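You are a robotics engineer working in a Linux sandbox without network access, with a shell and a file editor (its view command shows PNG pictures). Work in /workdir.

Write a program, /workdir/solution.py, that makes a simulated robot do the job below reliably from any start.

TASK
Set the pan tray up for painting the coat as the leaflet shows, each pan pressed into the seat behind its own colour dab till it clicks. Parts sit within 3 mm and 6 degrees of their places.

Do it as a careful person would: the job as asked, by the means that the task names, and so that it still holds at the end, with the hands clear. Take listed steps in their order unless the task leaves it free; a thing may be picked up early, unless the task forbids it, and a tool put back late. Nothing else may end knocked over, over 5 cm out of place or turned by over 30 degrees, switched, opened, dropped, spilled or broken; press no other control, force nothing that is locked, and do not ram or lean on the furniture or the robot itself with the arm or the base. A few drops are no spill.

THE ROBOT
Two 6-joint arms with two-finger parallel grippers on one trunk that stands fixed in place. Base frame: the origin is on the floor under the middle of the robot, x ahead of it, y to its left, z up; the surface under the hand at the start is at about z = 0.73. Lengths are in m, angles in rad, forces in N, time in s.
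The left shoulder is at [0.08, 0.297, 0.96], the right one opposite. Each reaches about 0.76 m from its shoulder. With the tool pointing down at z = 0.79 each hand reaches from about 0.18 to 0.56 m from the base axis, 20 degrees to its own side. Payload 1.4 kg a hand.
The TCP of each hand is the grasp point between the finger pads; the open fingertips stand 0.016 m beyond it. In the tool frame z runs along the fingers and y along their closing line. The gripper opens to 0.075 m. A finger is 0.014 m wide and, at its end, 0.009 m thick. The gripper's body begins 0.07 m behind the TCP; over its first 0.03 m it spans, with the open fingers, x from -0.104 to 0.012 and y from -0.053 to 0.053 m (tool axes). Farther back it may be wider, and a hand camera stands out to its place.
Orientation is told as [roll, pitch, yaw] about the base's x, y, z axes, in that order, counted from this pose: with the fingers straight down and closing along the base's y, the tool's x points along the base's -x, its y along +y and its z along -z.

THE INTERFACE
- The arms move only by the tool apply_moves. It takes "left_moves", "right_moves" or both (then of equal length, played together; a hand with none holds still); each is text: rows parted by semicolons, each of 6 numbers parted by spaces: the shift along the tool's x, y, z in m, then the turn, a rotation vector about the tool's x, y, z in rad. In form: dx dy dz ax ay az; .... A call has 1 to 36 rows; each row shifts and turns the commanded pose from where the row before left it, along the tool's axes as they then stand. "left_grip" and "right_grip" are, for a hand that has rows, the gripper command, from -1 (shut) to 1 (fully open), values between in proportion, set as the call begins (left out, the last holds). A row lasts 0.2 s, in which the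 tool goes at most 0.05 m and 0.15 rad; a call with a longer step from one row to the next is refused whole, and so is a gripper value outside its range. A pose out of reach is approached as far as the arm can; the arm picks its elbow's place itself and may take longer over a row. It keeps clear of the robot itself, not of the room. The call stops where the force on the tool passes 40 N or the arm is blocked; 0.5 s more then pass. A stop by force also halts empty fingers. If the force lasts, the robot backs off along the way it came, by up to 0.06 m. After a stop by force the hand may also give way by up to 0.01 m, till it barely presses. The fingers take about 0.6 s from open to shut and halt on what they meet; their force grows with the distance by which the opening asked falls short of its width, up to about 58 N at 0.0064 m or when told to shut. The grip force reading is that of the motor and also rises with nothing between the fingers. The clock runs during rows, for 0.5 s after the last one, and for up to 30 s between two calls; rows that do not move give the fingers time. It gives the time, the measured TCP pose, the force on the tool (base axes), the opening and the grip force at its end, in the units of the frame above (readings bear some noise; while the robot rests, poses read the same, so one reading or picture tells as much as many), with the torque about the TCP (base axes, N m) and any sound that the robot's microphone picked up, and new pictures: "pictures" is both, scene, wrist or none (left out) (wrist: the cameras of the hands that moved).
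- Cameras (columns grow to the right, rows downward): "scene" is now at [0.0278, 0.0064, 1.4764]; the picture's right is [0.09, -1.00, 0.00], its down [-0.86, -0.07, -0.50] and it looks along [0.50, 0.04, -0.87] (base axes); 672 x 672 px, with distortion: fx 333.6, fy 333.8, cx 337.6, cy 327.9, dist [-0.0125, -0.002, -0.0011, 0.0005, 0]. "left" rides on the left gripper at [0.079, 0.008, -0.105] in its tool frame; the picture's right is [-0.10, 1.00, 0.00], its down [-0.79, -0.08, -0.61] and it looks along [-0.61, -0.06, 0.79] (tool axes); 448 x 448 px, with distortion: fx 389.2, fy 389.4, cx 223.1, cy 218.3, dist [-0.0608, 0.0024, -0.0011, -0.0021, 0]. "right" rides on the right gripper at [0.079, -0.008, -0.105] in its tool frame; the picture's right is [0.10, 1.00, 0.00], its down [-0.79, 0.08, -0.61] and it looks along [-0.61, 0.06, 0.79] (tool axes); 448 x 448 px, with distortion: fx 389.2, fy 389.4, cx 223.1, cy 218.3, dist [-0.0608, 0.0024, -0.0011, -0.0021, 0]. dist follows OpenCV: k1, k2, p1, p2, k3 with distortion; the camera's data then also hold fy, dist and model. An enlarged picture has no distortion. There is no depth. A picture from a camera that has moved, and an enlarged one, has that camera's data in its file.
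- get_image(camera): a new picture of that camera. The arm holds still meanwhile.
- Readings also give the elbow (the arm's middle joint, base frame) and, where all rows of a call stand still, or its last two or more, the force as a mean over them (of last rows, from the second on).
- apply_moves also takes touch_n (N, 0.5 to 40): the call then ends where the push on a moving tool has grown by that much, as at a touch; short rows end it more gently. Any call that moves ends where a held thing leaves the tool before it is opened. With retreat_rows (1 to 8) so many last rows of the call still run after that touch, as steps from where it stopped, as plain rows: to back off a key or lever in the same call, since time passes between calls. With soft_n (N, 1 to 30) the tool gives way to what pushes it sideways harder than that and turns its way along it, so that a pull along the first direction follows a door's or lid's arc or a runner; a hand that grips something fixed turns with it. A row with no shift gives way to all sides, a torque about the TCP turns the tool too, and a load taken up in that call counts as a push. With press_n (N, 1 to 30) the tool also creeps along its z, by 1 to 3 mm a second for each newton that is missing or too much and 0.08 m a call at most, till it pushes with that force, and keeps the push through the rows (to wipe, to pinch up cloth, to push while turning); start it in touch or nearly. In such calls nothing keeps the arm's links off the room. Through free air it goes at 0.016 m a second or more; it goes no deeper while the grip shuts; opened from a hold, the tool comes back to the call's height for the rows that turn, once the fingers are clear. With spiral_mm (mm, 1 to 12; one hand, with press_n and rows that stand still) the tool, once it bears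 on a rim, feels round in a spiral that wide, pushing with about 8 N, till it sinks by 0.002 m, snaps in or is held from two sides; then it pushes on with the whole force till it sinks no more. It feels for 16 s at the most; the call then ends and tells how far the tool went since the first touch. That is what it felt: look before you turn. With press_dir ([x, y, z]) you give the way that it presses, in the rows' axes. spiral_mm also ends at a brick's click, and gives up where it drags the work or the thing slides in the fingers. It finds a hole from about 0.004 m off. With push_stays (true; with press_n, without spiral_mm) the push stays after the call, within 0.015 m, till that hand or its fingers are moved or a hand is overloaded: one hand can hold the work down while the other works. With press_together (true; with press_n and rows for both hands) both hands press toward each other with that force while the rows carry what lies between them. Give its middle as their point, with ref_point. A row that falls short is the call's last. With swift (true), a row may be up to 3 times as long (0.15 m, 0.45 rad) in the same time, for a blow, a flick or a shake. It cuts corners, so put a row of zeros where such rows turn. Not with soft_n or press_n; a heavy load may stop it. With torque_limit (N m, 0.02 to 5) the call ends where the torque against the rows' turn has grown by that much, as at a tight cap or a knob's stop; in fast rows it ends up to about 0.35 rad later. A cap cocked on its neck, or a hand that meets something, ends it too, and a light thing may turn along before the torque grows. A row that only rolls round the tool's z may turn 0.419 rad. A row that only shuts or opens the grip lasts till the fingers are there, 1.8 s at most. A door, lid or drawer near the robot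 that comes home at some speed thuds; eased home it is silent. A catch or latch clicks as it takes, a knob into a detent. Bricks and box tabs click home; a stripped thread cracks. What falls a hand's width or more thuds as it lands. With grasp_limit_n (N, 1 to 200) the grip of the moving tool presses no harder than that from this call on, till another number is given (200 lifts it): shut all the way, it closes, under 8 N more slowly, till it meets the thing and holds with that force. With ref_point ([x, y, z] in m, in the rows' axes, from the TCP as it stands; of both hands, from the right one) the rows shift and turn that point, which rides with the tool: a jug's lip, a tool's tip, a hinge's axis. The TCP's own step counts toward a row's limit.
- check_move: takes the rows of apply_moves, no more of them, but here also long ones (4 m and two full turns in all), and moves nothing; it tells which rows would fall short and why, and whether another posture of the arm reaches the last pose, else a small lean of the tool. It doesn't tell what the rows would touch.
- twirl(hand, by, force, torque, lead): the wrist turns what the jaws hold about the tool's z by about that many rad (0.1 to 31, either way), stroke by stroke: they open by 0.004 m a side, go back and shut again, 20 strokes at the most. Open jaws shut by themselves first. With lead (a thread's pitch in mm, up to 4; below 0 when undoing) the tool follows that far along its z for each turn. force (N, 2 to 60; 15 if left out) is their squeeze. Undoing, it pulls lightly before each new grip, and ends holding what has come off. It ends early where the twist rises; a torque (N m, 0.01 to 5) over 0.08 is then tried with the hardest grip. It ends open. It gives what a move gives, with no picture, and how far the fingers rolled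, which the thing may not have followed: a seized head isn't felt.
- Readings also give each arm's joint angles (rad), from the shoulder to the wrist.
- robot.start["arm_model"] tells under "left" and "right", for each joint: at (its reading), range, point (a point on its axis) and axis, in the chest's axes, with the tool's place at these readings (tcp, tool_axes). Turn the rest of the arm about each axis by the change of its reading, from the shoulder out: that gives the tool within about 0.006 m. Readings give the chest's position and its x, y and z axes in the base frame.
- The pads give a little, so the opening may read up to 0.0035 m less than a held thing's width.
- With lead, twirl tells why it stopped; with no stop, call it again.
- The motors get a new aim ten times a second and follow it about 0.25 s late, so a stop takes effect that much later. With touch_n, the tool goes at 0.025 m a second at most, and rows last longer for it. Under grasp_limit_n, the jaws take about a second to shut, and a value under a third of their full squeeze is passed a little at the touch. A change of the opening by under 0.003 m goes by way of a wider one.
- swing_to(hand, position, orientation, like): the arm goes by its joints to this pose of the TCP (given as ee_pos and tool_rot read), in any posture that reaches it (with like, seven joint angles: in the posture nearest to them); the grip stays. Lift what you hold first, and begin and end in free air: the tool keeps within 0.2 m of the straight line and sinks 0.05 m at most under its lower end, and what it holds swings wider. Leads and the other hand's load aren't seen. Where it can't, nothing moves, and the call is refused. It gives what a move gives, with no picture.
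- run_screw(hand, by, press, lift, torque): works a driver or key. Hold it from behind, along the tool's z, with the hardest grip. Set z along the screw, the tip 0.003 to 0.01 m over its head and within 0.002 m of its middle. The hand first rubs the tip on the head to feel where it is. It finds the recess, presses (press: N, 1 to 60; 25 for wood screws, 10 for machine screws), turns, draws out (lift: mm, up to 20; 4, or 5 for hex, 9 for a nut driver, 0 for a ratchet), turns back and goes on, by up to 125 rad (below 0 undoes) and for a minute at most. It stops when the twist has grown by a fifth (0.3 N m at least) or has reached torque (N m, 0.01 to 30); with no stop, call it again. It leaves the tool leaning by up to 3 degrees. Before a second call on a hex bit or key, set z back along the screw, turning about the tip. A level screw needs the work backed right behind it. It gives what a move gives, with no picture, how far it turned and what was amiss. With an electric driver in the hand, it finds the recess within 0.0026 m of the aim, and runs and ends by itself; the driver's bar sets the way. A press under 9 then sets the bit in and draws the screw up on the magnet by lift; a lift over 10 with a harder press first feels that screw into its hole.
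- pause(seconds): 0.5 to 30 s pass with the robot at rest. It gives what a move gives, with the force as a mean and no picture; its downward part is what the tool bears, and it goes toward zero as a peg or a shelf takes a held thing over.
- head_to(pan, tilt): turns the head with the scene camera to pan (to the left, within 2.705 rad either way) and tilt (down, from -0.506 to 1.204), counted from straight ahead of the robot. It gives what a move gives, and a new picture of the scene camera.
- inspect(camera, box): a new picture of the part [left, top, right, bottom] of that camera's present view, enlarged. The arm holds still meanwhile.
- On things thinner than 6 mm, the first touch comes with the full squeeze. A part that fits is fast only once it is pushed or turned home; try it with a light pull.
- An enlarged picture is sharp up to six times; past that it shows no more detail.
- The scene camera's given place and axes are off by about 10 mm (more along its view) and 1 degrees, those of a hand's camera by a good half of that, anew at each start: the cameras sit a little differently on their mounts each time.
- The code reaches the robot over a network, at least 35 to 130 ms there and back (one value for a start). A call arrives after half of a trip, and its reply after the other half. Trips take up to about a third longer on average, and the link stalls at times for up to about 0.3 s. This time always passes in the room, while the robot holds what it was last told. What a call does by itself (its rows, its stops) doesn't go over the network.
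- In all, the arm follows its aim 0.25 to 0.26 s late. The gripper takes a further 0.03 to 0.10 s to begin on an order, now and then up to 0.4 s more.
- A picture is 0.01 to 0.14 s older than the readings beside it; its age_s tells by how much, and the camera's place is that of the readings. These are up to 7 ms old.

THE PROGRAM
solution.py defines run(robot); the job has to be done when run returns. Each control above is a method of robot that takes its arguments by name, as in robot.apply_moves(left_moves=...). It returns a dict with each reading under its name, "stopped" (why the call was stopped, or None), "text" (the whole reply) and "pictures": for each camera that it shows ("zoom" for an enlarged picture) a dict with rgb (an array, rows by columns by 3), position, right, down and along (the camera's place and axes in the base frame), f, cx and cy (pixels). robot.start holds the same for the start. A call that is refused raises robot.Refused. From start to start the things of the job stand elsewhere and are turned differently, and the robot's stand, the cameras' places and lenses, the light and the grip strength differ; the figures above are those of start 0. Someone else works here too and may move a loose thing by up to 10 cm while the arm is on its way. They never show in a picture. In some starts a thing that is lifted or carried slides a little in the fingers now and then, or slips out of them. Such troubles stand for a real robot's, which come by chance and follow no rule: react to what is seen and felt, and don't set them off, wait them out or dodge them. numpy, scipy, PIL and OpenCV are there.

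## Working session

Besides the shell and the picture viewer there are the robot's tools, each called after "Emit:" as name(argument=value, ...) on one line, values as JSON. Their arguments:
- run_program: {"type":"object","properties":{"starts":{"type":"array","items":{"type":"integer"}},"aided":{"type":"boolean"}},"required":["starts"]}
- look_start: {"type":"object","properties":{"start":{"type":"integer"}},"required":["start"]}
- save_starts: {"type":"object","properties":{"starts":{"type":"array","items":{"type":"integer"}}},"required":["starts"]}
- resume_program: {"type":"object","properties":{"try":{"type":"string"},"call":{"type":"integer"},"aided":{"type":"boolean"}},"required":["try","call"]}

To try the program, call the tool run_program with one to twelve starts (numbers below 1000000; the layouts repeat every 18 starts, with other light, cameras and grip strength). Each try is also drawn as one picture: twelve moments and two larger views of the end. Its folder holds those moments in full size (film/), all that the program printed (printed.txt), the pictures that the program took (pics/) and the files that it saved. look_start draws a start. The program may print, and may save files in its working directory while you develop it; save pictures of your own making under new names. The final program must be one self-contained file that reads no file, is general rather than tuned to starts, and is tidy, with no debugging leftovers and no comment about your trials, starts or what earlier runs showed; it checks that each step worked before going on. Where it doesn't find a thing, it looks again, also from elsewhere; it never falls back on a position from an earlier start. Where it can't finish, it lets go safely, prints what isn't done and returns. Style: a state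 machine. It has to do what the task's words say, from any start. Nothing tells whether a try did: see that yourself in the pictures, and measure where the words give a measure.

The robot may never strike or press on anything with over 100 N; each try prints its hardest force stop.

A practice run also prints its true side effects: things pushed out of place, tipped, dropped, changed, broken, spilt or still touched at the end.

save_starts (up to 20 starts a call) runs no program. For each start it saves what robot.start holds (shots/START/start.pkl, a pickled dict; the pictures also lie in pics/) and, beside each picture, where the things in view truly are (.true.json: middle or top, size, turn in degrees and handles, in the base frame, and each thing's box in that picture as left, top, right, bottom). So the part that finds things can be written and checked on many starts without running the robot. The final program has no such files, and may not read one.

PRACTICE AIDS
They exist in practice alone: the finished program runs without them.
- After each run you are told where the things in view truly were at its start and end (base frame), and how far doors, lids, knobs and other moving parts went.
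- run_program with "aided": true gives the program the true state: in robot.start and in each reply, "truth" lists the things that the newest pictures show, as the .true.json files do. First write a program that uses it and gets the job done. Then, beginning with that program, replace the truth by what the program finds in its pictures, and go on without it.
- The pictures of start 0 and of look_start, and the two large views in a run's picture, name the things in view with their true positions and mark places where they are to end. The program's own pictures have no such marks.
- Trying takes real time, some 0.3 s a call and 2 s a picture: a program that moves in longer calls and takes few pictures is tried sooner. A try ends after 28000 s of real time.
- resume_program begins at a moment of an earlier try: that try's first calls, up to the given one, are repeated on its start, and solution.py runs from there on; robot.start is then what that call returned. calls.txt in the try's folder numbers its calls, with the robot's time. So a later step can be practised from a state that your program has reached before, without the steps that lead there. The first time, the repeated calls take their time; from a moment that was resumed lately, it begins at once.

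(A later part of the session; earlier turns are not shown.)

```bash
cd /workdir; cat src/p3*.py
```

```text
# ------------------------------------------------------------------------------------ vision

class View:
    """A picture with its camera: pose in the world, lens, and the things that block its sight."""

    def __init__(self, picture, camera=None):
        self.rgb = picture["rgb"]
        self.smooth = cv2.GaussianBlur(self.rgb.astype(np.float32), (0, 0), 0.6)
        self.size = np.array(self.rgb.shape[1::-1])
        self.focal = np.array([picture["f"], picture.get("fy", picture["f"])])
        self.centre = np.array([picture["cx"], picture["cy"]])
        self.lens = picture.get("dist", np.zeros(5))
        u, _, v = np.linalg.svd(np.c_[picture["right"], picture["down"], picture["along"]])
        self.told = pose(1000 * np.array(picture["position"]), u @ v)
        self.camera = self.told if camera is None else camera
        self.blocks = []                    # (pose in the camera's frame, shape)
        self.strokes = None
        self.grey = np.full(3, 98.0)

    def hide(self, things):
        """Tells which things, as (pose, shape), may block the sight from now on."""
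        self.blocks = [(inv(self.camera) @ T, shape) for T, shape in things]

    def project(self, points):
        local = (points - self.camera[:3, 3]) @ self.camera[:3, :3]
        flat = local[..., :2] / np.maximum(local[..., 2:], 10)
        if self.lens.any():
            k1, k2, p1, p2, k3 = self.lens
            r = np.minimum((flat * flat).sum(-1, keepdims=True), 2.5)
            flat = flat * (1 + r * (k1 + r * (k2 + r * k3)) + 2 * flat @ [[p2], [p1]]) + r * (p2, p1)
        return flat * self.focal + self.centre

    def slopes(self, points):
        """Pixels per mm that points move in the picture along each world axis."""
        axes = self.camera[:3, :3].T
        local = ((points - self.camera[:3, 3]) @ axes.T)[..., None]
        depth = np.maximum(local[..., 2:, :], 10)
        return self.focal[:, None] * (axes[:2] - local[..., :2, :] / depth * axes[2]) / depth

    def shows(self, points, border=4):
        """Which world points lie in the picture and are not behind a known thing."""
        pixels = self.project(points)
        clear = ((pixels >= border) & (pixels < self.size - 1 - border)).all(1)
        for T, shape in self.blocks:
            back = inv(self.camera @ T)
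            clear[clear] = ~hidden(apply(back, points[clear]), inv(T)[:3, 3], shape.solids, 1.0)
        return clear

    def outline(self, shape, T, whole=False):
        """The edges of a shape that show: own-frame points, pixels and normals in the picture."""
        points, tangents = shape.seen_from((inv(T) @ self.camera)[:3, 3])
        if not whole:
            clear = self.shows(apply(T, points))
            points, tangents = points[clear], tangents[clear]
        pixels = self.project(apply(T, points))
        along = self.project(apply(T, points + 0.1 * tangents)) - pixels
        return points, pixels, along[:, ::-1] * (-1, 1) / (norm(along, axis=1)[:, None] + 1e-12)

    def share(self, shape, T):
        """How much of a shape's outline the picture shows."""
        return self.shows(apply(T, self.outline(shape, T, whole=True)[0])).mean()

    def sample(self, pixels, image=None):
        pixels = np.asarray(pixels, np.float32)
        return cv2.remap(self.smooth if image is None else image, pixels[..., 0], pixels[..., 1],
                         cv2.INTER_CUBIC, borderMode=cv2.BORDER_REPLICATE)

    def colour(self, points):
        return np.median(self.sample(self.project(points)[None])[0], axis=0)

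    def tones(self, colours):
        """Lightness and chroma against the mat's colour, which cancels the light."""
        ratio = np.log(np.maximum(colours, 4) / self.grey)
        return np.concatenate([ratio.mean(-1, keepdims=True), ratio - ratio.mean(-1, keepdims=True)], -1)

    def erase(self, shape, T):
        """Takes a thing that is accounted for out of the search for others."""
        pixels = np.round(self.outline(shape, T)[1] / 2 - 0.25).astype(np.int32)
        for strokes in self.stroke_maps() if len(pixels) else []:
            if len(shape.skin):
                cv2.fillConvexPoly(strokes, cv2.convexHull(pixels), -0.05)
            for pixel in pixels:
                cv2.circle(strokes, pixel, 1, 0, -1)

    def edges_near(self, pixels, normals, reach):
        """For each pixel, how far along its normal the likeliest edge lies, and how sure it is."""
        steps = np.arange(-reach - 1, reach + 1.01, 0.5)
        across = pixels[:, None] + normals[:, None] * steps[:, None]
        along = normals[:, None, ::-1] * (-1, 1)
        profile = sum(self.sample(across + k * along) for k in (-2, -1, 0, 1, 2)) / 5
        rise = norm(profile[:, 2:] - profile[:, :-2], axis=2) / np.sqrt(3)
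        before, peak, after = rise[:, :-2], rise[:, 1:-1], rise[:, 2:]
        merit = np.sqrt(peak) * np.exp(-0.5 * (steps[2:-2] / (0.6 * reach)) ** 2)
        merit *= (peak >= before) & (peak > after) & (peak > 1.5)
        best = np.arange(len(pixels)), merit.argmax(1)
        bend = np.minimum(before[best] - 2 * peak[best] + after[best], -1e-6)
        offset = steps[2:-2][best[1]] + np.clip((before[best] - after[best]) / bend / 4, -.5, .5)
        return offset, (merit[best] > 0) * np.minimum(peak[best] / 6, 1)

    def stroke_maps(self):
        """How much each spot looks like an edge, at half size, for eight directions of the normal."""
        if self.strokes is None:
            dx, dy = (cv2.Sobel(self.smooth, cv2.CV_32F, *d) / 8 for d in ((1, 0), (0, 1)))
            xx, xy, yy = (dx * dx).mean(2), (dx * dy).mean(2), (dy * dy).mean(2)
            total = xx + yy + 1e-3
            self.strokes = []
            for angle in np.arange(8) * np.pi / 8:
                cos, sin = float(np.cos(angle)), float(np.sin(angle))
                share = (xx * cos ** 2 + 2 * xy * cos * sin + yy * sin ** 2) / total
                stroke = halved(total / (total + 16) * share * share * share)
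                near, wide = (cv2.GaussianBlur(stroke, (0, 0), blur) for blur in (0.6, 4))
                self.strokes.append(near - 0.7 * wide)
        return self.strokes


def halved(image):
    return cv2.resize(image, None, fx=0.5, fy=0.5, interpolation=cv2.INTER_AREA)


def window_mean(maps, pixels, reach):
    """The mean, over pixels and their half-size maps, of the square windows round them."""
    total = np.zeros((2 * reach + 1, 2 * reach + 1), np.float32)
    for image, (u, v) in zip(maps, (np.round(pixels / 2 - 0.25).astype(int) - reach).tolist()):
        piece = image[max(v, 0):max(v + 2 * reach + 1, 0), max(u, 0):max(u + 2 * reach + 1, 0)]
        top, left = max(-v, 0), max(-u, 0)
        total[top:top + piece.shape[0], left:left + piece.shape[1]] += piece
    return total / max(len(pixels), 1)


def slide(view, shape, T, reach, depth=1.0, tint=None, count=1):
    """Slides a shape's outline over the picture by up to reach mm: the best (merit, pose) pairs.

    depth weighs a change of height against a level shift; tint is a map of the shape's colour.
    """
    points, pixels, normals = view.outline(shape, T, whole=tint is not None)
    if len(pixels) < 12:
        return []
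    every = slice(None, None, len(pixels) // (200 if tint is None else 70) + 1)
    middle = norm(pixels - pixels.mean(0), axis=1).argmin()
    anchor = apply(T, points[[middle]])[0]
    scale = norm(view.slopes(anchor)) / 2.8
    radius = int(reach * scale) + 1
    ways = np.round(np.arctan2(normals[:, 1], normals[:, 0]) * 8 / np.pi).astype(int) % 8
    merit = window_mean([view.stroke_maps()[way] for way in ways[every]], pixels[every], radius)
    if tint is not None:
        spots = view.project(apply(T, shape.skin))
        merit += 0.25 * window_mean([tint] * len(spots), spots, radius)
    found = []
    for _ in range(count):
        _, best, _, at = cv2.minMaxLoc(merit)
        cv2.circle(merit, at, int(8 * scale), -1, -1)
        point, target = anchor.copy(), pixels[middle] + 2 * (np.array(at) - radius)
        for _ in range(2):
            slopes = view.slopes(point)
            loose = (slopes * (1, 1, depth ** 2 + 1e-4)).T
            point += loose @ np.linalg.solve(slopes @ loose, target - view.project(point))
        found.append((best, pose(point - anchor, np.eye(3)) @ T))
    return found


def fit(views, shape, T, spread, prior=None, reaches=(5, 4, 3, 2, 1.5, 1.5)):
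    """Draws a shape's edges onto those in the pictures, held to a prior pose by its spread.

    Gives the pose, the share of its edges that the pictures bear out, and the pose's spread.
    """
    prior = T if prior is None else prior
    stiffness = np.diag(1 / np.square(spread, dtype=float))
    for reach in reaches:
        pairs = []
        for view in views:
            points, pixels, normals = view.outline(shape, T)
            if len(points):
                offset, sure = view.edges_near(pixels, normals, reach)
                pairs.append((view, points, pixels + normals * offset[:, None], normals, sure))
        if sum(len(pair[1]) for pair in pairs) < 12:
            return T, 0.0, np.array(spread, float)
        sure = np.concatenate([pair[4] for pair in pairs])
        for _ in range(3):
            rows, misses = [], []
            for view, points, targets, normals, _ in pairs:
                world = apply(T, points)
                pull = np.einsum("pi,pij->pj", normals, view.slopes(world))
                rows.append(np.c_[pull, np.radians(np.cross(world - T[:3, 3], pull))])
                misses.append(((targets - view.project(world)) * normals).sum(1))
            rows, misses = np.concatenate(rows), np.concatenate(misses)
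            weights = sure / (1 + (misses / (0.4 * reach)) ** 2) ** 2
            knowledge = rows.T @ (rows * weights[:, None]) + stiffness
            T = moved(T, np.linalg.solve(knowledge, rows.T @ (weights * misses)
                                         + stiffness @ gap(T, prior)))
    support = np.mean(sure / (1 + (misses / 1.0) ** 4))
    return T, support, np.sqrt(np.diag(inv(knowledge)))


def locate(view, shape, prior, spread, reach):
    """Like fit, for a shape that may lie up to reach mm from its prior and turned a little."""
    tries = [prior]
    if spread[5] > 1 and not shape.round:
        tries += [moved(prior, np.r_[0, 0, 0, 0, 0, side * spread[5]]) for side in (1, -1)]
    found = [pair for T in tries for pair in slide(view, shape, T, reach, spread[2] / spread[0])]
    starts = [T for _, T in sorted(found, key=lambda pair: -pair[0])[:2]] + [prior]
    return max((fit([view], shape, T, spread, prior) for T in starts), key=lambda result: result[1])


def unlike(tones, tone):
    """How far tones lie from a thing's own, in units of what light and gloss can do to it."""
    chroma = norm(tones[..., 1:] - tone[1:], axis=-1) / (0.06 + 0.25 * norm(tone[1:]))
    return np.hypot(chroma, (tones[..., 0] - tone[0]) / 0.5)
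```

```bash
cd /workdir; cat src/p4*.py
```

```text
# ------------------------------------------------------------------------------- the work place

TIPS = np.array([pose()] + [pose(turn=axis * angle) for axis in circle((0, 0, 0), 1, 12) for angle in range(4, 33, 4)])


class Part:
    """A loose thing: how it looks, where it lies (T, None while unknown) and where it belongs."""

    def __init__(self, name, shape, tone, goal, depth):
        self.name, self.shape, self.tone = name, shape, np.array(tone)
        self.goal = goal
        self.depth = depth                  # how far it sinks past the rim of its seat
        self.bulk = shape.bulk() * ((1, 0, 1) if shape is BRUSH else 1)
        self.T = None
        self.home = False
        self.tries = self.relays = 0
        self.failed = []                    # (arm, tool pose) of the holds that did not work

    def off_goal(self, T):
        """The least shift and turn that take a pose of the part to its goal."""
        return gap(T, likest(self.shape, self.goal, T))


def likest(shape, T, other):
    """Among the poses that look the same as T, the one turned least from another."""
    if shape.round or shape is BRUSH:
        turn = (inv(T) @ other)[:3, :3]
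        a, b = (0, 1) if shape.round else (1, 2)
        return T @ spin(shape.axis, np.degrees(np.arctan2(turn[b, a] - turn[a, b], turn[a, a] + turn[b, b])))
    return max((T @ same for same in shape.same), key=lambda S: np.sum(S[:3, :3] * other[:3, :3]))


def levelled(shape, T):
    """The nearest pose in which a shape lies flat."""
    if shape is BRUSH:
        return pose(T[:3, 3], Z * np.degrees(np.arctan2(T[1, 0], T[0, 0])))
    up = T[2, :3]
    if shape.round:
        flat = Z * np.sign(up[2]) if abs(up[2]) > 0.7 else up * (1, 1, 0)
    else:
        flat = np.where(abs(up) == abs(up).max(), up, 0)
    turn = Rotation.align_vectors([Z], [T[:3, :3] @ flat / norm(flat)])[0]
    return pose(T[:3, 3], turn.as_matrix() @ T[:3, :3])


def attitudes(shape, tumbled):
    """The turns in which a search tries a shape."""
    if shape is BRUSH:
        return [] if tumbled else [spin(Z, yaw) for yaw in range(2, 362, 4)]
    if shape.round and not tumbled:
        return [pose()] + [spin(Z, yaw) @ spin(X, 20) for yaw in range(0, 360, 45)]
    return [spin(Z, yaw) @ stance for stance in (shape.stances[1:] if tumbled else shape.stances[:1])
            for yaw in range(0, 360 if abs(stance[2, 2]) < 0.5 else 1 if shape.round else 180, 15)]


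class World:
    """The tray, the leaflet and the parts, as the cameras have found them."""

    def __init__(self, tray, leaflet, dabs):
        self.tray, self.leaflet = tray, leaflet

        def part(name, shape, tone, place, floor, depth, yaw=0):
            return Part(name, shape, tone, tray @ pose((*place, floor + shape.half[2]), Z * yaw), depth)

        self.parts = [part(f"pan {k % 5 + 1} of the {('back', 'front')[k // 5]} row", PAN, dab, seat, PLATE, 3.5)
                      for k, (seat, dab) in enumerate(zip(SEATS, dabs))]
        self.parts += [part(f"{name} dipper", DIPPER, STEEL, ring, PLATE, 4.7)
                       for name, ring in zip(("back", "front"), RINGS)]
        self.parts += [part("mixing dish", DISH, TEAL, RINGS[2], PLATE, 4.7),
                       part("brush rest", REST, BLACK, SLOT, PLATE, 5.6)]
        self.parts += [part(f"{name} brush", BRUSH, tone, (SLOT[0] + side * NOTCH, BRUSH_MIDDLE),
                            PLATE + NOTCH_FLOOR, 5, 90)
                       for name, tone, side in (("blue", BLUE, 1), ("yellow", YELLOW, -1))]

    def floor(self, points):
        """The height of what stands fast under some points."""
        x, y, _ = apply(inv(self.tray), points).T
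        heights = np.full(len(points), -MAT_THICKNESS)
        for middle_x, middle_y, half_x, half_y, top in FIXTURES:
            heights[(abs(x - middle_x) <= half_x) & (abs(y - middle_y) <= half_y) & (heights < top)] = top
        return MAT_TOP + heights

    def obstacles(self, but=None):
        """All that a hand must keep clear of, as (pose, half size, whether round)."""
        found = [(self.tray @ pose((x, y, top - 50)), (half_x, half_y, 50), False)
                 for x, y, half_x, half_y, top in FIXTURES + POSTS]
        found += [(part.T, part.shape.half, part.shape.round)
                  for part in self.parts if part is not but and part.T is not None]
        found += [(self.leaflet @ pose((30, 0, 150)), (35, 215, 160), False),
                  (self.tray @ pose((300, 540, 200)), (300, 100, 400), False),      # the shelf
                  (pose((0, 0, 825)), (172, 430, 17), False)]                       # the robot's plate
        return found + [(pose((60, y, 930)), (62, 62, 90), True) for y in (-300, 300)]

    def misfit(self, view, part, T):
        """How little the colour seen at a pose is that of the part."""
        spots = apply(T, part.shape.skin)
        spots = spots[view.shows(spots)]
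        if len(spots) < 3:
            return 1.0
        tone = view.tones(view.colour(spots))
        if part.shape is PAN and (view.camera[:3, 3] - T[:3, 3]) @ T[:3, 2] < 100:
            return 0.7 + unlike(tone, np.array(WHITE) - (0.3, 0, 0, 0)) / 2
        return unlike(tone, part.tone)

    def rise(self, part, T):
        """How far a pose, or each of a stack, must go up for the part to just touch what is under it."""
        points = apply(T, part.bulk)
        return (self.floor(points.reshape(-1, 3)).reshape(points.shape[:-1]) - points[..., 2]).max(-1)

    def settle(self, view, part, T):
        """Fits a pose near T in which the part lies level or tipped over an edge: (pose, support)."""
        results = []
        for tipping in (False, True):
            S, sight = T, T[:3, 3] - view.camera[:3, 3]
            for reaches in ((4, 3, 2), (2, 1.5)):
                S = levelled(part.shape, S)
                if tipping:
                    tips = pose(S[:3, 3]) @ TIPS @ pose(turn=S[:3, :3])
                    S = tips[self.rise(part, tips).argmin()]
                for _ in range(3):
                    S = pose(0.8 * sight * self.rise(part, S) / sight[2]) @ S
                lean = 2 if tipping else 0.3
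                S, support, _ = fit([view], part.shape, S, (4, 4, 0.7, lean, lean, 8), reaches=reaches)
            results.append((S, support))
            if part.shape is BRUSH or support < 0.3 or np.ptp(self.floor(apply(S, 1.2 * part.bulk))) == 0:
                break
        return max(results, key=lambda result: result[1])

    def sightings(self, view, parts, tumbled):
        """Places in a picture where one of these parts, all of one shape, may lie."""
        shape = parts[0].shape
        tones = [part.tone for part in parts] + ([np.array(WHITE)] if tumbled and shape is PAN else [])
        seen = view.tones(halved(view.smooth))
        tint = np.max([np.exp(-unlike(seen, tone) ** 2 / 2) for tone in tones], axis=0).astype(np.float32)
        tinted = cv2.erode(tint, np.ones((2, 2))) > 0.5
        turns = [raised(turn, -apply(turn, parts[0].bulk)[:, 2].min()) for turn in attitudes(shape, tumbled)]
        rough = []
        for x, y in itertools.product(range(-150, 400, 150), range(-680, 400, 150)):
            tile = self.tray @ pose((x, y, 0))
            pixels = view.project(apply(tile, corners((-70, -70, 0), (70, 70, 20))))
            (left, top), (right, bottom) = np.clip([pixels.min(0), pixels.max(0)], 0, view.size).astype(int) // 2
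            if tinted[top:bottom, left:right].any():
                for turn in turns:
                    rough += slide(view, shape, tile @ turn, 90, 0, tint, 1 + len(parts) // 2)
        chosen = []
        for _, T in sorted(rough, key=lambda pair: -pair[0]):
            close = sum(norm(T[:3, 3] - other[:3, 3]) < 14 for other in chosen)
            if close < 3 and self.on_table(T):
                chosen.append(T)
                if len(chosen) == 3 * len(parts) + 8:
                    break
        found = []
        for T in chosen:
            T, support = self.settle(view, parts[0], slide(view, shape, T, 6, 0, tint)[0][1])
            merit = slide(view, shape, T, 0, 0, tint)[0][0]
            found.append(((0.6 * support + 0.7 * merit) * min(1, view.share(shape, T) + 0.2), view, T))
        return found

    def on_table(self, T):
        x, y, _ = (inv(self.tray) @ T)[:3, 3]
        behind, along, _ = (inv(self.leaflet) @ T)[:3, 3]
        return -230 < x < 480 and y < 440 and not (behind > -8 and abs(along) < 225 + behind / 2)

    def search(self, views):
        """Checks each part at its last place, and looks all over the pictures for the rest."""
        for view in views:
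            take_light(view, self.tray)
            view.erase(TRAY, self.tray)
            view.erase(MAT, self.tray)
        for part in self.parts:
            if part.T is not None:
                self.track(views, part)
        pans, dippers, others = self.parts[:10], self.parts[10:12], self.parts[12:]
        for group in [pans] + [[part] for part in others] + [dippers]:
            found = []
            for tumbled, enough in ((False, 0.72), (True, 0.52)):
                missing = [part for part in group if part.T is None]
                if missing:
                    found += [item for view in views for item in self.sightings(view, missing, tumbled)]
                    self.assign(views, missing, found, enough)

    def track(self, views, part):
        views = [view for view in views if view.shows(apply(part.T, part.bulk)).all()]
        for view in views:
            T, support, _ = fit([view], part.shape, part.T, (3, 3, 0.3, 1, 1, 3), reaches=(4, 3, 2, 1.5))
            if support > 0.6 and self.misfit(view, part, T) < 2.3:
                part.T = T
                for other in views:
                    other.erase(part.shape, T)
                return
        if views:
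            part.T, part.home = None, False

    def assign(self, views, parts, found, enough):
        """Gives each part the sighting that suits it best."""
        taken = [part.T for part in self.parts if part.T is not None]
        distinct = []
        for quality, view, T in sorted(found, key=lambda item: -item[0]):
            suits = [quality - 0.03 * self.misfit(view, part, T) ** 2 for part in parts]
            if max(suits) > enough and all(norm(T[:3, 3] - other[:3, 3]) > 15 for other in taken):
                taken.append(T)
                distinct.append((suits, T))
        worth = np.array([suits for suits, _ in distinct]).reshape(-1, len(parts)) - enough
        for row, column in zip(*linear_sum_assignment(np.maximum(worth, 0), maximize=True)):
            if worth[row, column] > 0:
                parts[column].T = distinct[row][1]
                for view in views:
                    view.erase(parts[column].shape, parts[column].T)


def find_tray(view):
    """The tray's rough pose from a picture of the whole table, or None."""
    rough = [pair for x in (350, 500) for y in (-100, 50, 200) for yaw in (-8, -4, 0, 4, 8)
             for pair in slide(view, TRAY_ON_MAT, pose((x, y, MAT_TOP), Z * yaw), 100, 0)]
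    fits = [fit([view], TRAY_ON_MAT, T, (20, 20, 15, 1.5, 1.5, 4))
            for _, T in sorted(rough, key=lambda pair: -pair[0])[:5]]
    T, support, _ = max(fits, key=lambda result: result[1])
    return T if support > 0.45 else None


def refine_tray(views, rough):
    """The tray's pose from enlarged pictures, or None."""
    spread = (20, 20, 15, 1.5, 1.5, 2)
    starts = [T for yaw in (-3, 0, 3) for _, T in slide(views[0], TRAY, rough @ spin(Z, yaw), 80, 0)]
    T, support, _ = max((fit(views, TRAY, T, spread, reaches=(6, 4, 3, 2, 1.5, 1.5)) for T in starts),
                        key=lambda result: result[1])
    return T if support > 0.55 else None


def take_light(view, tray):
    """Notes the mat's colour in a picture."""
    spots = apply(tray, np.array([(x, y, 0) for x in range(-165, 160, 15) for y in range(-340, 341, 20)
                                  if abs(x) > 110 or abs(y) > 145]))
    spots = spots[view.shows(spots)]
    if len(spots) > 10:
        view.grey = view.colour(spots)


def find_mount(view, mount, opening):
    """The camera's pose in the tool frame, from the fingers in its picture."""
    hand, tool = hand_shape(opening), view.camera @ inv(mount)
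    starts = [T for depth in (-8, -4, 0, 4, 8) for _, T in slide(view, hand, pose(depth * view.camera[:3, 2]) @ tool, 18)]
    T, support, _ = max((fit([view], hand, T, (5, 5, 5, 0.6, 0.6, 0.6), tool, (8, 6, 4, 3, 2, 1.5)) for T in starts),
                        key=lambda result: result[1])
    return inv(T) @ view.camera


def find_leaflet(views, tray):
    rough = [pair for view in views for yaw in np.arange(-14, 15, 1.0)
             for pair in slide(view, LEAFLET, tray @ pose((220, 0, -MAT_THICKNESS), Z * yaw)
                               @ spin(Y, LEAFLET_SLANT), 90, 0, count=2)]
    starts = [T for _, T in sorted(rough, key=lambda pair: -pair[0]) if (inv(tray) @ T)[0, 3] > 175][:12]
    fits = [fit(views, LEAFLET, T, (10, 10, 0.3, 0.3, 2, 3)) for T in starts]
    return max(fits, key=lambda result: result[1])[0]


def read_dabs(view, tray):
    patch = np.array([(x - DAB_BEFORE_SEAT, y, PLATE) for x in (-1, 0, 1) for y in (-3, 0, 3, 6)])
    return [view.tones(view.colour(apply(tray, patch + (*seat, 0)))) for seat in SEATS]
```

```bash
cd /workdir; cat src/p5*.py src/p6*.py
```

```text
# ---------------------------------------------------------------------------------- the arms

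SHOULDER, WRIST, LONGEST = np.array([60.0, 300, 960]), np.array([-44, 0, -166.3]), 512.0
CAMERA = np.array([79.0, 8, -105])
DOWN = np.diag([-1.0, 1, -1])
OPEN = 75.0
STILL = "0 0 0 0 0 0"


class Trouble(Exception):
    """A step did not work."""


def posture(side, T):
    """For a tool pose, or a stack: the arm's swing, its wrist's place out and up, and the wrist's angles."""
    x, y, z = np.moveaxis(T[..., :3, :3], -2, 0)
    wrist = T[..., :3, 3] + T[..., :3, :3] @ WRIST - SHOULDER * (1, side, 1)
    swing = np.arctan2(wrist[..., 1:2], wrist[..., :1])
    ahead, aside = np.cos(swing) * x + np.sin(swing) * y, np.cos(swing) * y - np.sin(swing) * x
    pitch = np.arctan2(ahead[..., 2:], z[..., 2:]) % (2 * np.pi)
    first = np.cos(pitch) * ahead - np.sin(pitch) * z
    return np.concatenate([swing, norm(wrist[..., :2], axis=-1, keepdims=True) - 20 - 74 * np.sin(pitch),
                           wrist[..., 2:] - 74 * np.cos(pitch), pitch, -np.arcsin(aside[..., 2:].clip(-1, 1)),
                           np.arctan2(-first[..., 1:2], first[..., :1])], -1)


def tools_in(side, postures):
    """The tool poses of a stack of postures."""
    swing, out, up, pitch, yaw, roll = postures.T
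    radius = out + 20 + 74 * np.sin(pitch)
    T = np.tile(np.eye(4), (len(postures), 1, 1))
    T[:, :3, :3] = (Rotation.from_euler("ZYX", np.c_[swing, pitch, yaw])
                    * Rotation.from_rotvec(np.outer(roll, Z))).as_matrix()
    T[:, :3, 3] = (np.c_[radius * np.cos(swing), radius * np.sin(swing), up + 74 * np.cos(pitch)]
                   + SHOULDER * (1, side, 1) - T[:, :3, :3] @ WRIST)
    return T


def slack(postures):
    """How far postures are from the arm's nearest limit, in degrees or, for its stretch, in mm."""
    swing, out, up, pitch, yaw, roll = np.moveaxis(postures, -1, 0)
    stretch = np.hypot(out, up)
    bend = np.arccos(((stretch ** 2 - 264 ** 2 - 252.2 ** 2) / (2 * 264 * 252.2)).clip(-1, 1))
    shoulder = np.arctan2(out, up) - np.arctan2(252.2 * np.sin(bend), 264 + 252.2 * np.cos(bend))
    elbow = bend + 0.24
    left = [1.9 - abs(swing), 1.5 + shoulder, 3.0 - elbow, 1.53 - abs(pitch - shoulder - elbow),
            1.53 - abs(yaw), 2.05 - abs(roll)]
    return np.minimum(np.degrees(np.min(left, axis=0)), LONGEST - stretch)


def hand_cloud(opening):
    """Points over the hand in the tool frame, each with the room that it asks for."""
    points = []
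    for z in (16, 12, 8, 3, -3, -9, -15, -24, -34, -45, -57, -70):
        back, thick = np.interp(-z, (-16, -8, 15, 70), (-7, -9, -28, -80)), np.interp(-z, (15, 70), (9, 29))
        points += [(x, side * (opening / 2 + out), z, max(0, -z / 20)) for side in (1, -1) for out in (0, thick)
                   for x in np.linspace(back, 7 if z > 10 else 8.5, 4)]
    points += [(x, y, z, 9) for z, half in ((-72, 53), (-105, 70)) for y in np.linspace(-half, half, 7)
               for x in np.linspace(-102, 10, 6) if z > -100 or x in (-102, 10)]
    points += [(79, y, -105, 24) for y in (-8, 8)] + [(x, 0, -112, 22) for x in (30, 55)] + [(*WRIST, 50)]
    return np.array(points, float)


def clearance(obstacles, poses, cloud, enough):
    """For each of a stack of poses, how far the cloud that it carries stays from the obstacles, up to enough."""
    points = (poses[:, :3, :3] @ cloud[:, :3].T + poses[:, :3, 3:]).transpose(1, 2, 0).astype(np.float32)
    low, high = points.min(2) - cloud[:, 3] - enough, points.max(2) + cloud[:, 3] + enough
    least = np.full(len(poses), float(enough))
    for T, half, is_round in obstacles:
        extent = abs(T[:3, :3]) @ half
        near = ((low.T < T[:3, 3] + extent) & (high.T > T[:3, 3] - extent)).all(1)
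        if near.any():
            back = inv(T).astype(np.float32)
            local = abs(np.tensordot(back[:3, :3], points[:, near], 1) + back[:3, 3, None, None])
            if is_round:
                local[0], local[1] = np.hypot(local[0], local[1]), 0
            beyond = local - np.float32(half)[:, None, None]
            distance = np.sqrt((beyond.clip(0) ** 2).sum(0)) + beyond.max(0).clip(None, 0)
            least = np.minimum(least, (distance - cloud[near, 3:]).min(0))
    return least


class Arm:
    """One arm, with what its camera has taught about where the hand truly is."""

    def __init__(self, robot, name):
        self.robot, self.name = robot, name
        self.side = 1 if name == "left" else -1
        self.fixes = []                     # (posture, shift and turn from the read wrist to the true one)
        self.opening = OPEN                 # as last ordered
        self.note(robot.start)
        told = inv(self.read) @ View(robot.start["pictures"][name]).told
        self.mount = pose(CAMERA * (1, self.side, 1), told[:3, :3])
        self.rest = pose((220, 450 * self.side, 980), DOWN)

    def note(self, reply):
        turn = Rotation.from_euler("xyz", reply[self.name + "_tool_rot"]).as_matrix()
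        self.read = pose(1000 * np.array(reply[self.name + "_ee_pos"]), turn @ DOWN)
        self.width = 1000 * reply[self.name + "_width"]
        self.reply = reply

    def apart(self, T):
        """How far the arm's posture at a pose is from that of each fix."""
        postures = np.reshape([fix[0] for fix in self.fixes], (-1, 6))
        return norm((postures - posture(self.side, T)) / (1, 250, 250, 1, 1, 2), axis=1)

    def error(self, T):
        weights = 1 / (self.apart(T) ** 2 + 0.02 ** 2) ** 2
        return weights @ [fix[1] for fix in self.fixes] / weights.sum() if self.fixes else np.zeros(6)

    @property
    def tool(self):
        return self.true_for(self.read)

    def true_for(self, reading):
        return moved(reading @ pose(WRIST), self.error(reading)) @ pose(-WRIST)

    def reading_for(self, T):
        reading = T
        for _ in range(3):
            reading = moved(T @ pose(WRIST), -self.error(reading)) @ pose(-WRIST)
        return reading

    def learn(self, tool):
        """Notes where the tool truly is now."""
        self.fixes = [fix for fix, apart in zip(self.fixes, self.apart(self.read)) if apart > 0.15]
        self.fixes.append((posture(self.side, self.read), gap(self.read @ pose(WRIST), tool @ pose(WRIST))))

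    def postures(self, tools):
        """The postures for true tool poses, allowing for the arm's usual error."""
        shift = np.median([fix[1][:3] for fix in self.fixes], axis=0) if self.fixes else np.zeros(3)
        return posture(self.side, pose(-shift) @ tools)

    def order(self, rows, opening=None, **options):
        if opening is not None:
            options[self.name + "_grip"] = float(2 * opening / OPEN - 1)
            self.opening = opening
        self.note(self.robot.apply_moves(**{self.name + "_moves": ";".join(rows)}, **options))
        return self.reply

    def rows_through(self, readings, stride):
        rows, here = [], self.read
        for there in readings:
            step = gap(pose(), inv(here) @ there)
            count = int(max(norm(step[:3]) / stride, norm(step[3:]) / 7)) + 1
            for k in range(count):
                shift = pose(turn=-step[3:] * k / count)[:3, :3] @ step[:3] / count
                rows.append(" ".join(f"{value:.6f}" for value in np.r_[shift / 1000, np.radians(step[3:] / count)]))
            here = there
        return rows

    def follow(self, path, stride=35, opening=None):
        """Takes the tool through a list of true poses."""
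        rows = self.rows_through([self.reading_for(T) for T in path], stride)
        for first in range(0, len(rows), 35):
            if self.order(rows[first:first + 35] + [STILL], opening)["stopped"]:
                raise Trouble(f"the {self.name} arm was stopped: {self.reply['stopped']}")
            opening = None

    def steer(self, T, across, upright, stride=10):
        """Takes the tool to a nearby pose, and mends what the joints' friction leaves undone."""
        self.follow([T], stride)
        for _ in range(9):
            miss = gap(self.tool, T)
            if norm(miss[:2]) < across and abs(miss[2]) < upright and norm(miss[3:]) < 1.2:
                return
            self.follow([moved(self.tool, 0.7 * miss)], stride)
        if norm(gap(self.tool, T)[:3]) > 5:
            raise Trouble(f"the {self.name} arm does not reach its aim")

    def push(self, force, **options):
        """Presses straight down."""
        return self.order([STILL] * 2, press_n=force, press_dir=(-self.tool[2, :3]).tolist(), **options)

    def grip(self, opening, **options):
        self.order([STILL], opening, **options)

    def reaches(self, T):
        postures = np.linspace(posture(self.side, self.read), posture(self.side, self.reading_for(T)), 6)
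        rows = self.rows_through(tools_in(self.side, postures[1:]), 150)
        return len(rows) > 36 or "fall short" not in self.robot.check_move(**{self.name + "_moves": ";".join(rows)})["text"]

    def route(self, goal, obstacles, cloud, margin):
        """The lowest way that keeps a cloud of points clear, to a pose at or above a goal."""
        start, aim = self.read, self.reading_for(goal)
        ends = posture(self.side, np.array([start, aim]))
        turn = np.degrees(abs(ends[1] - ends[0])[[0, 3, 4, 5]].max())
        part = np.linspace(0, 1, int(max(norm(gap(start, aim)[:3]) / 22, turn / 6)) + 2)
        slope = start[2, 3] + part * (aim[2, 3] - start[2, 3])
        best = None
        for lift, pull in itertools.product(range(0, 161, 8), (0, 60, -50, 130)):
            postures = np.linspace(*ends, len(part))
            postures[:, 1] -= pull * np.sin(np.pi * part)
            postures[:, 2] += np.maximum(slope, slope.min() + lift) - tools_in(self.side, postures)[:, 2, 3]
            postures[:, 1] = np.minimum(postures[:, 1], np.sqrt(LONGEST ** 2 - postures[:, 2] ** 2))
            path = np.array([self.true_for(T) for T in tools_in(self.side, postures)])
            room = min(clearance(obstacles, path, cloud, margin).min(), margin + 2 + 2 * slack(postures)[1:].min())
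            if best is None or room > best[0] + 1:
                best = room, list(path)
            if room >= margin:
                break
        room, path = best
        if room < 0:
            raise Trouble(f"the {self.name} arm has no free way")
        lower = np.array([raised(goal, height) for height in np.linspace(path[-1][2, 3] - goal[2, 3], 0, 20)])
        clear = np.cumprod(clearance(obstacles, lower, cloud, margin) >= room).sum()
        return path + list(lower[1:clear][-1:])

    def see(self):
        return View(self.robot.get_image(camera=self.name)["pictures"][self.name], self.tool @ self.mount)


# ---------------------------------------------------------------------------------- planning

RELEASE_PLAY = 1.8                          # how far each finger opens to let go
RELAY_COST = 4.0


class Holds:
    """The ways to pinch a shape: tool poses in its frame, widths, and the cost of a scant pinch."""

    def __init__(self, shape, face, axes):
        pad = np.array([(x, 0, z) for x in np.arange(-6.5, 7) for z in np.arange(-7.5, 16)])
        found = []
        for (axis, extra), angle, depth in itertools.product(axes, range(0, 360, 10), np.arange(-6, 10, 1.25)):
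            H = spin(Z, 90 * axis[0]) @ spin(Y, angle) @ pose(Z * (depth - 16))
            area = (abs(apply(H, pad)) <= face).all(1).sum()
            if area > 25:
                found.append((H, 2 * shape.half @ axis, extra + 2 * np.log(250 / area)))
        self.poses, self.widths, self.costs = (np.array(column) for column in zip(*found))


HOLDS = {PAN: Holds(PAN, PAN.half, [(Y, 0), (X, 0.5)]), REST: Holds(REST, REST.half, [(Y, 0), (X, 1.5)]),
         DIPPER: Holds(DIPPER, (4, 19, 15), [(Y, 0)]), DISH: Holds(DISH, (4, 26, 9), [(Y, 0)]),
         BRUSH: Holds(BRUSH, (40, 5, 3), [(Y, 0)])}


class Leg:
    """One carry of a part: with this arm and hold, from one pose of the part to another."""

    def __init__(self, cost, arm, part, index, start, play, end, last):
        self.cost, self.arm, self.last = cost, arm, last
        self.hold, self.width = HOLDS[part.shape].poses[index], HOLDS[part.shape].widths[index]
        self.start, self.end = start, end
        self.opening = min(self.width + 2 * play, OPEN)


def efforts(arm, shape, T, obstacles, play):
    """For each hold of a shape at a pose: its cost, and the look-alike pose that suits it best."""
    holds = HOLDS[shape]
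    alike = T @ np.array(shape.same)
    tools = alike[:, None] @ holds.poses
    room = slack(arm.postures(tools)).clip(-1)
    lean, eye = 180 - tilt(tools), tools[..., 2, :3] @ CAMERA
    cost = 10 * np.exp(-room / 6) + (lean / 25) ** 2 + ((90 - eye).clip(0) / 40) ** 2
    cost[(room < 0) | (lean > 62)] = np.inf
    for width in np.unique(holds.widths):
        live = np.isfinite(cost) & (holds.widths == width)
        if live.any():
            clear = clearance(obstacles, tools[live], hand_cloud(width + 2 * play), 7).clip(0)
            cost[live] += np.where(clear > 0.8, 4 * np.exp(-clear / 1.5), np.inf)
    return cost.min(0), alike[cost.argmin(0)]


def picks(arm, part, T, obstacles):
    """For each hold: the cost of taking a part up, its look-alike pose and each finger's play."""
    (wide, starts), (narrow, others) = (efforts(arm, part.shape, T, obstacles, play) for play in (7, 3.5))
    tight = narrow + 1.5 < wide
    cost = np.where(tight, narrow + 1.5, wide) + HOLDS[part.shape].costs
    starts = np.where(tight[:, None, None], others, starts)
    for failed_arm, tool in part.failed:
        if failed_arm is arm:
            cost += 3 * (np.sum((starts @ HOLDS[part.shape].poses)[:, :3, :3] * tool[:3, :3], axis=(1, 2)) > 2.95)
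    return cost, starts, np.where(tight, 3.5, 7)


def free_spots(world, part, obstacles):
    """Roomy places on the mat, handy for both arms."""
    spots = np.array([world.tray @ pose((x, y, 0)) for x in range(-150, 136, 15) for y in range(-320, 321, 20)])
    standing = [(T, np.add(half, Z * 40), is_round) for T, half, is_round in obstacles[2:]]
    room = clearance(standing, spots, np.array([[0, 0, 0, part.shape.half.max()]]), 30)
    merit = room - 0.06 * norm(spots[:, :2, 3] - (380, 0), axis=1)
    chosen = []
    for k in np.argsort(-merit):
        if room[k] > 6 and len(chosen) < 7 and all(norm(spots[k] - other) > 60 for other in chosen):
            chosen.append(spots[k])
    return chosen


def plan_leg(world, arms, part):
    """The best next carry: home if one hold serves well for that, else to a spot on the mat."""
    obstacles = world.obstacles(but=part)
    taking = [picks(arm, part, part.T, obstacles) for arm in arms]
    seating = [efforts(arm, part.shape, part.goal, obstacles, RELEASE_PLAY) for arm in arms]

    def best(putting, extra, last):
        totals = [take[0] + put[0] * (2 if last else 1) + extra for take, put in zip(taking, putting)]
        a, k = np.unravel_index(np.argmin(totals), np.shape(totals))
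        return Leg(totals[a][k], arms[a], part, k, taking[a][1][k], taking[a][2][k], putting[a][1][k], last)

    legs = [best(seating, 0, True)]
    least = min((HOLDS[part.shape].costs + 2 * cost).min() for cost, _ in seating)
    if legs[0].cost > min(cost.min() for cost, _, _ in taking) + least + RELAY_COST + 2 * part.relays:
        for spot, yaw in itertools.product(free_spots(world, part, obstacles), range(0, 180, 180 if part.shape.round else 30)):
            T = spot @ pose(Z * part.shape.half[2], Z * yaw)
            putting = [efforts(arm, part.shape, T, obstacles, 7) for arm in arms]
            onward = min((put[0] + HOLDS[part.shape].costs + 2 * seat[0]).min() for put, seat in zip(putting, seating))
            legs.append(best(putting, onward + RELAY_COST + 2 * part.relays, False))
    leg = min(legs, key=lambda leg: leg.cost)
    return leg if np.isfinite(leg.cost) else None
```

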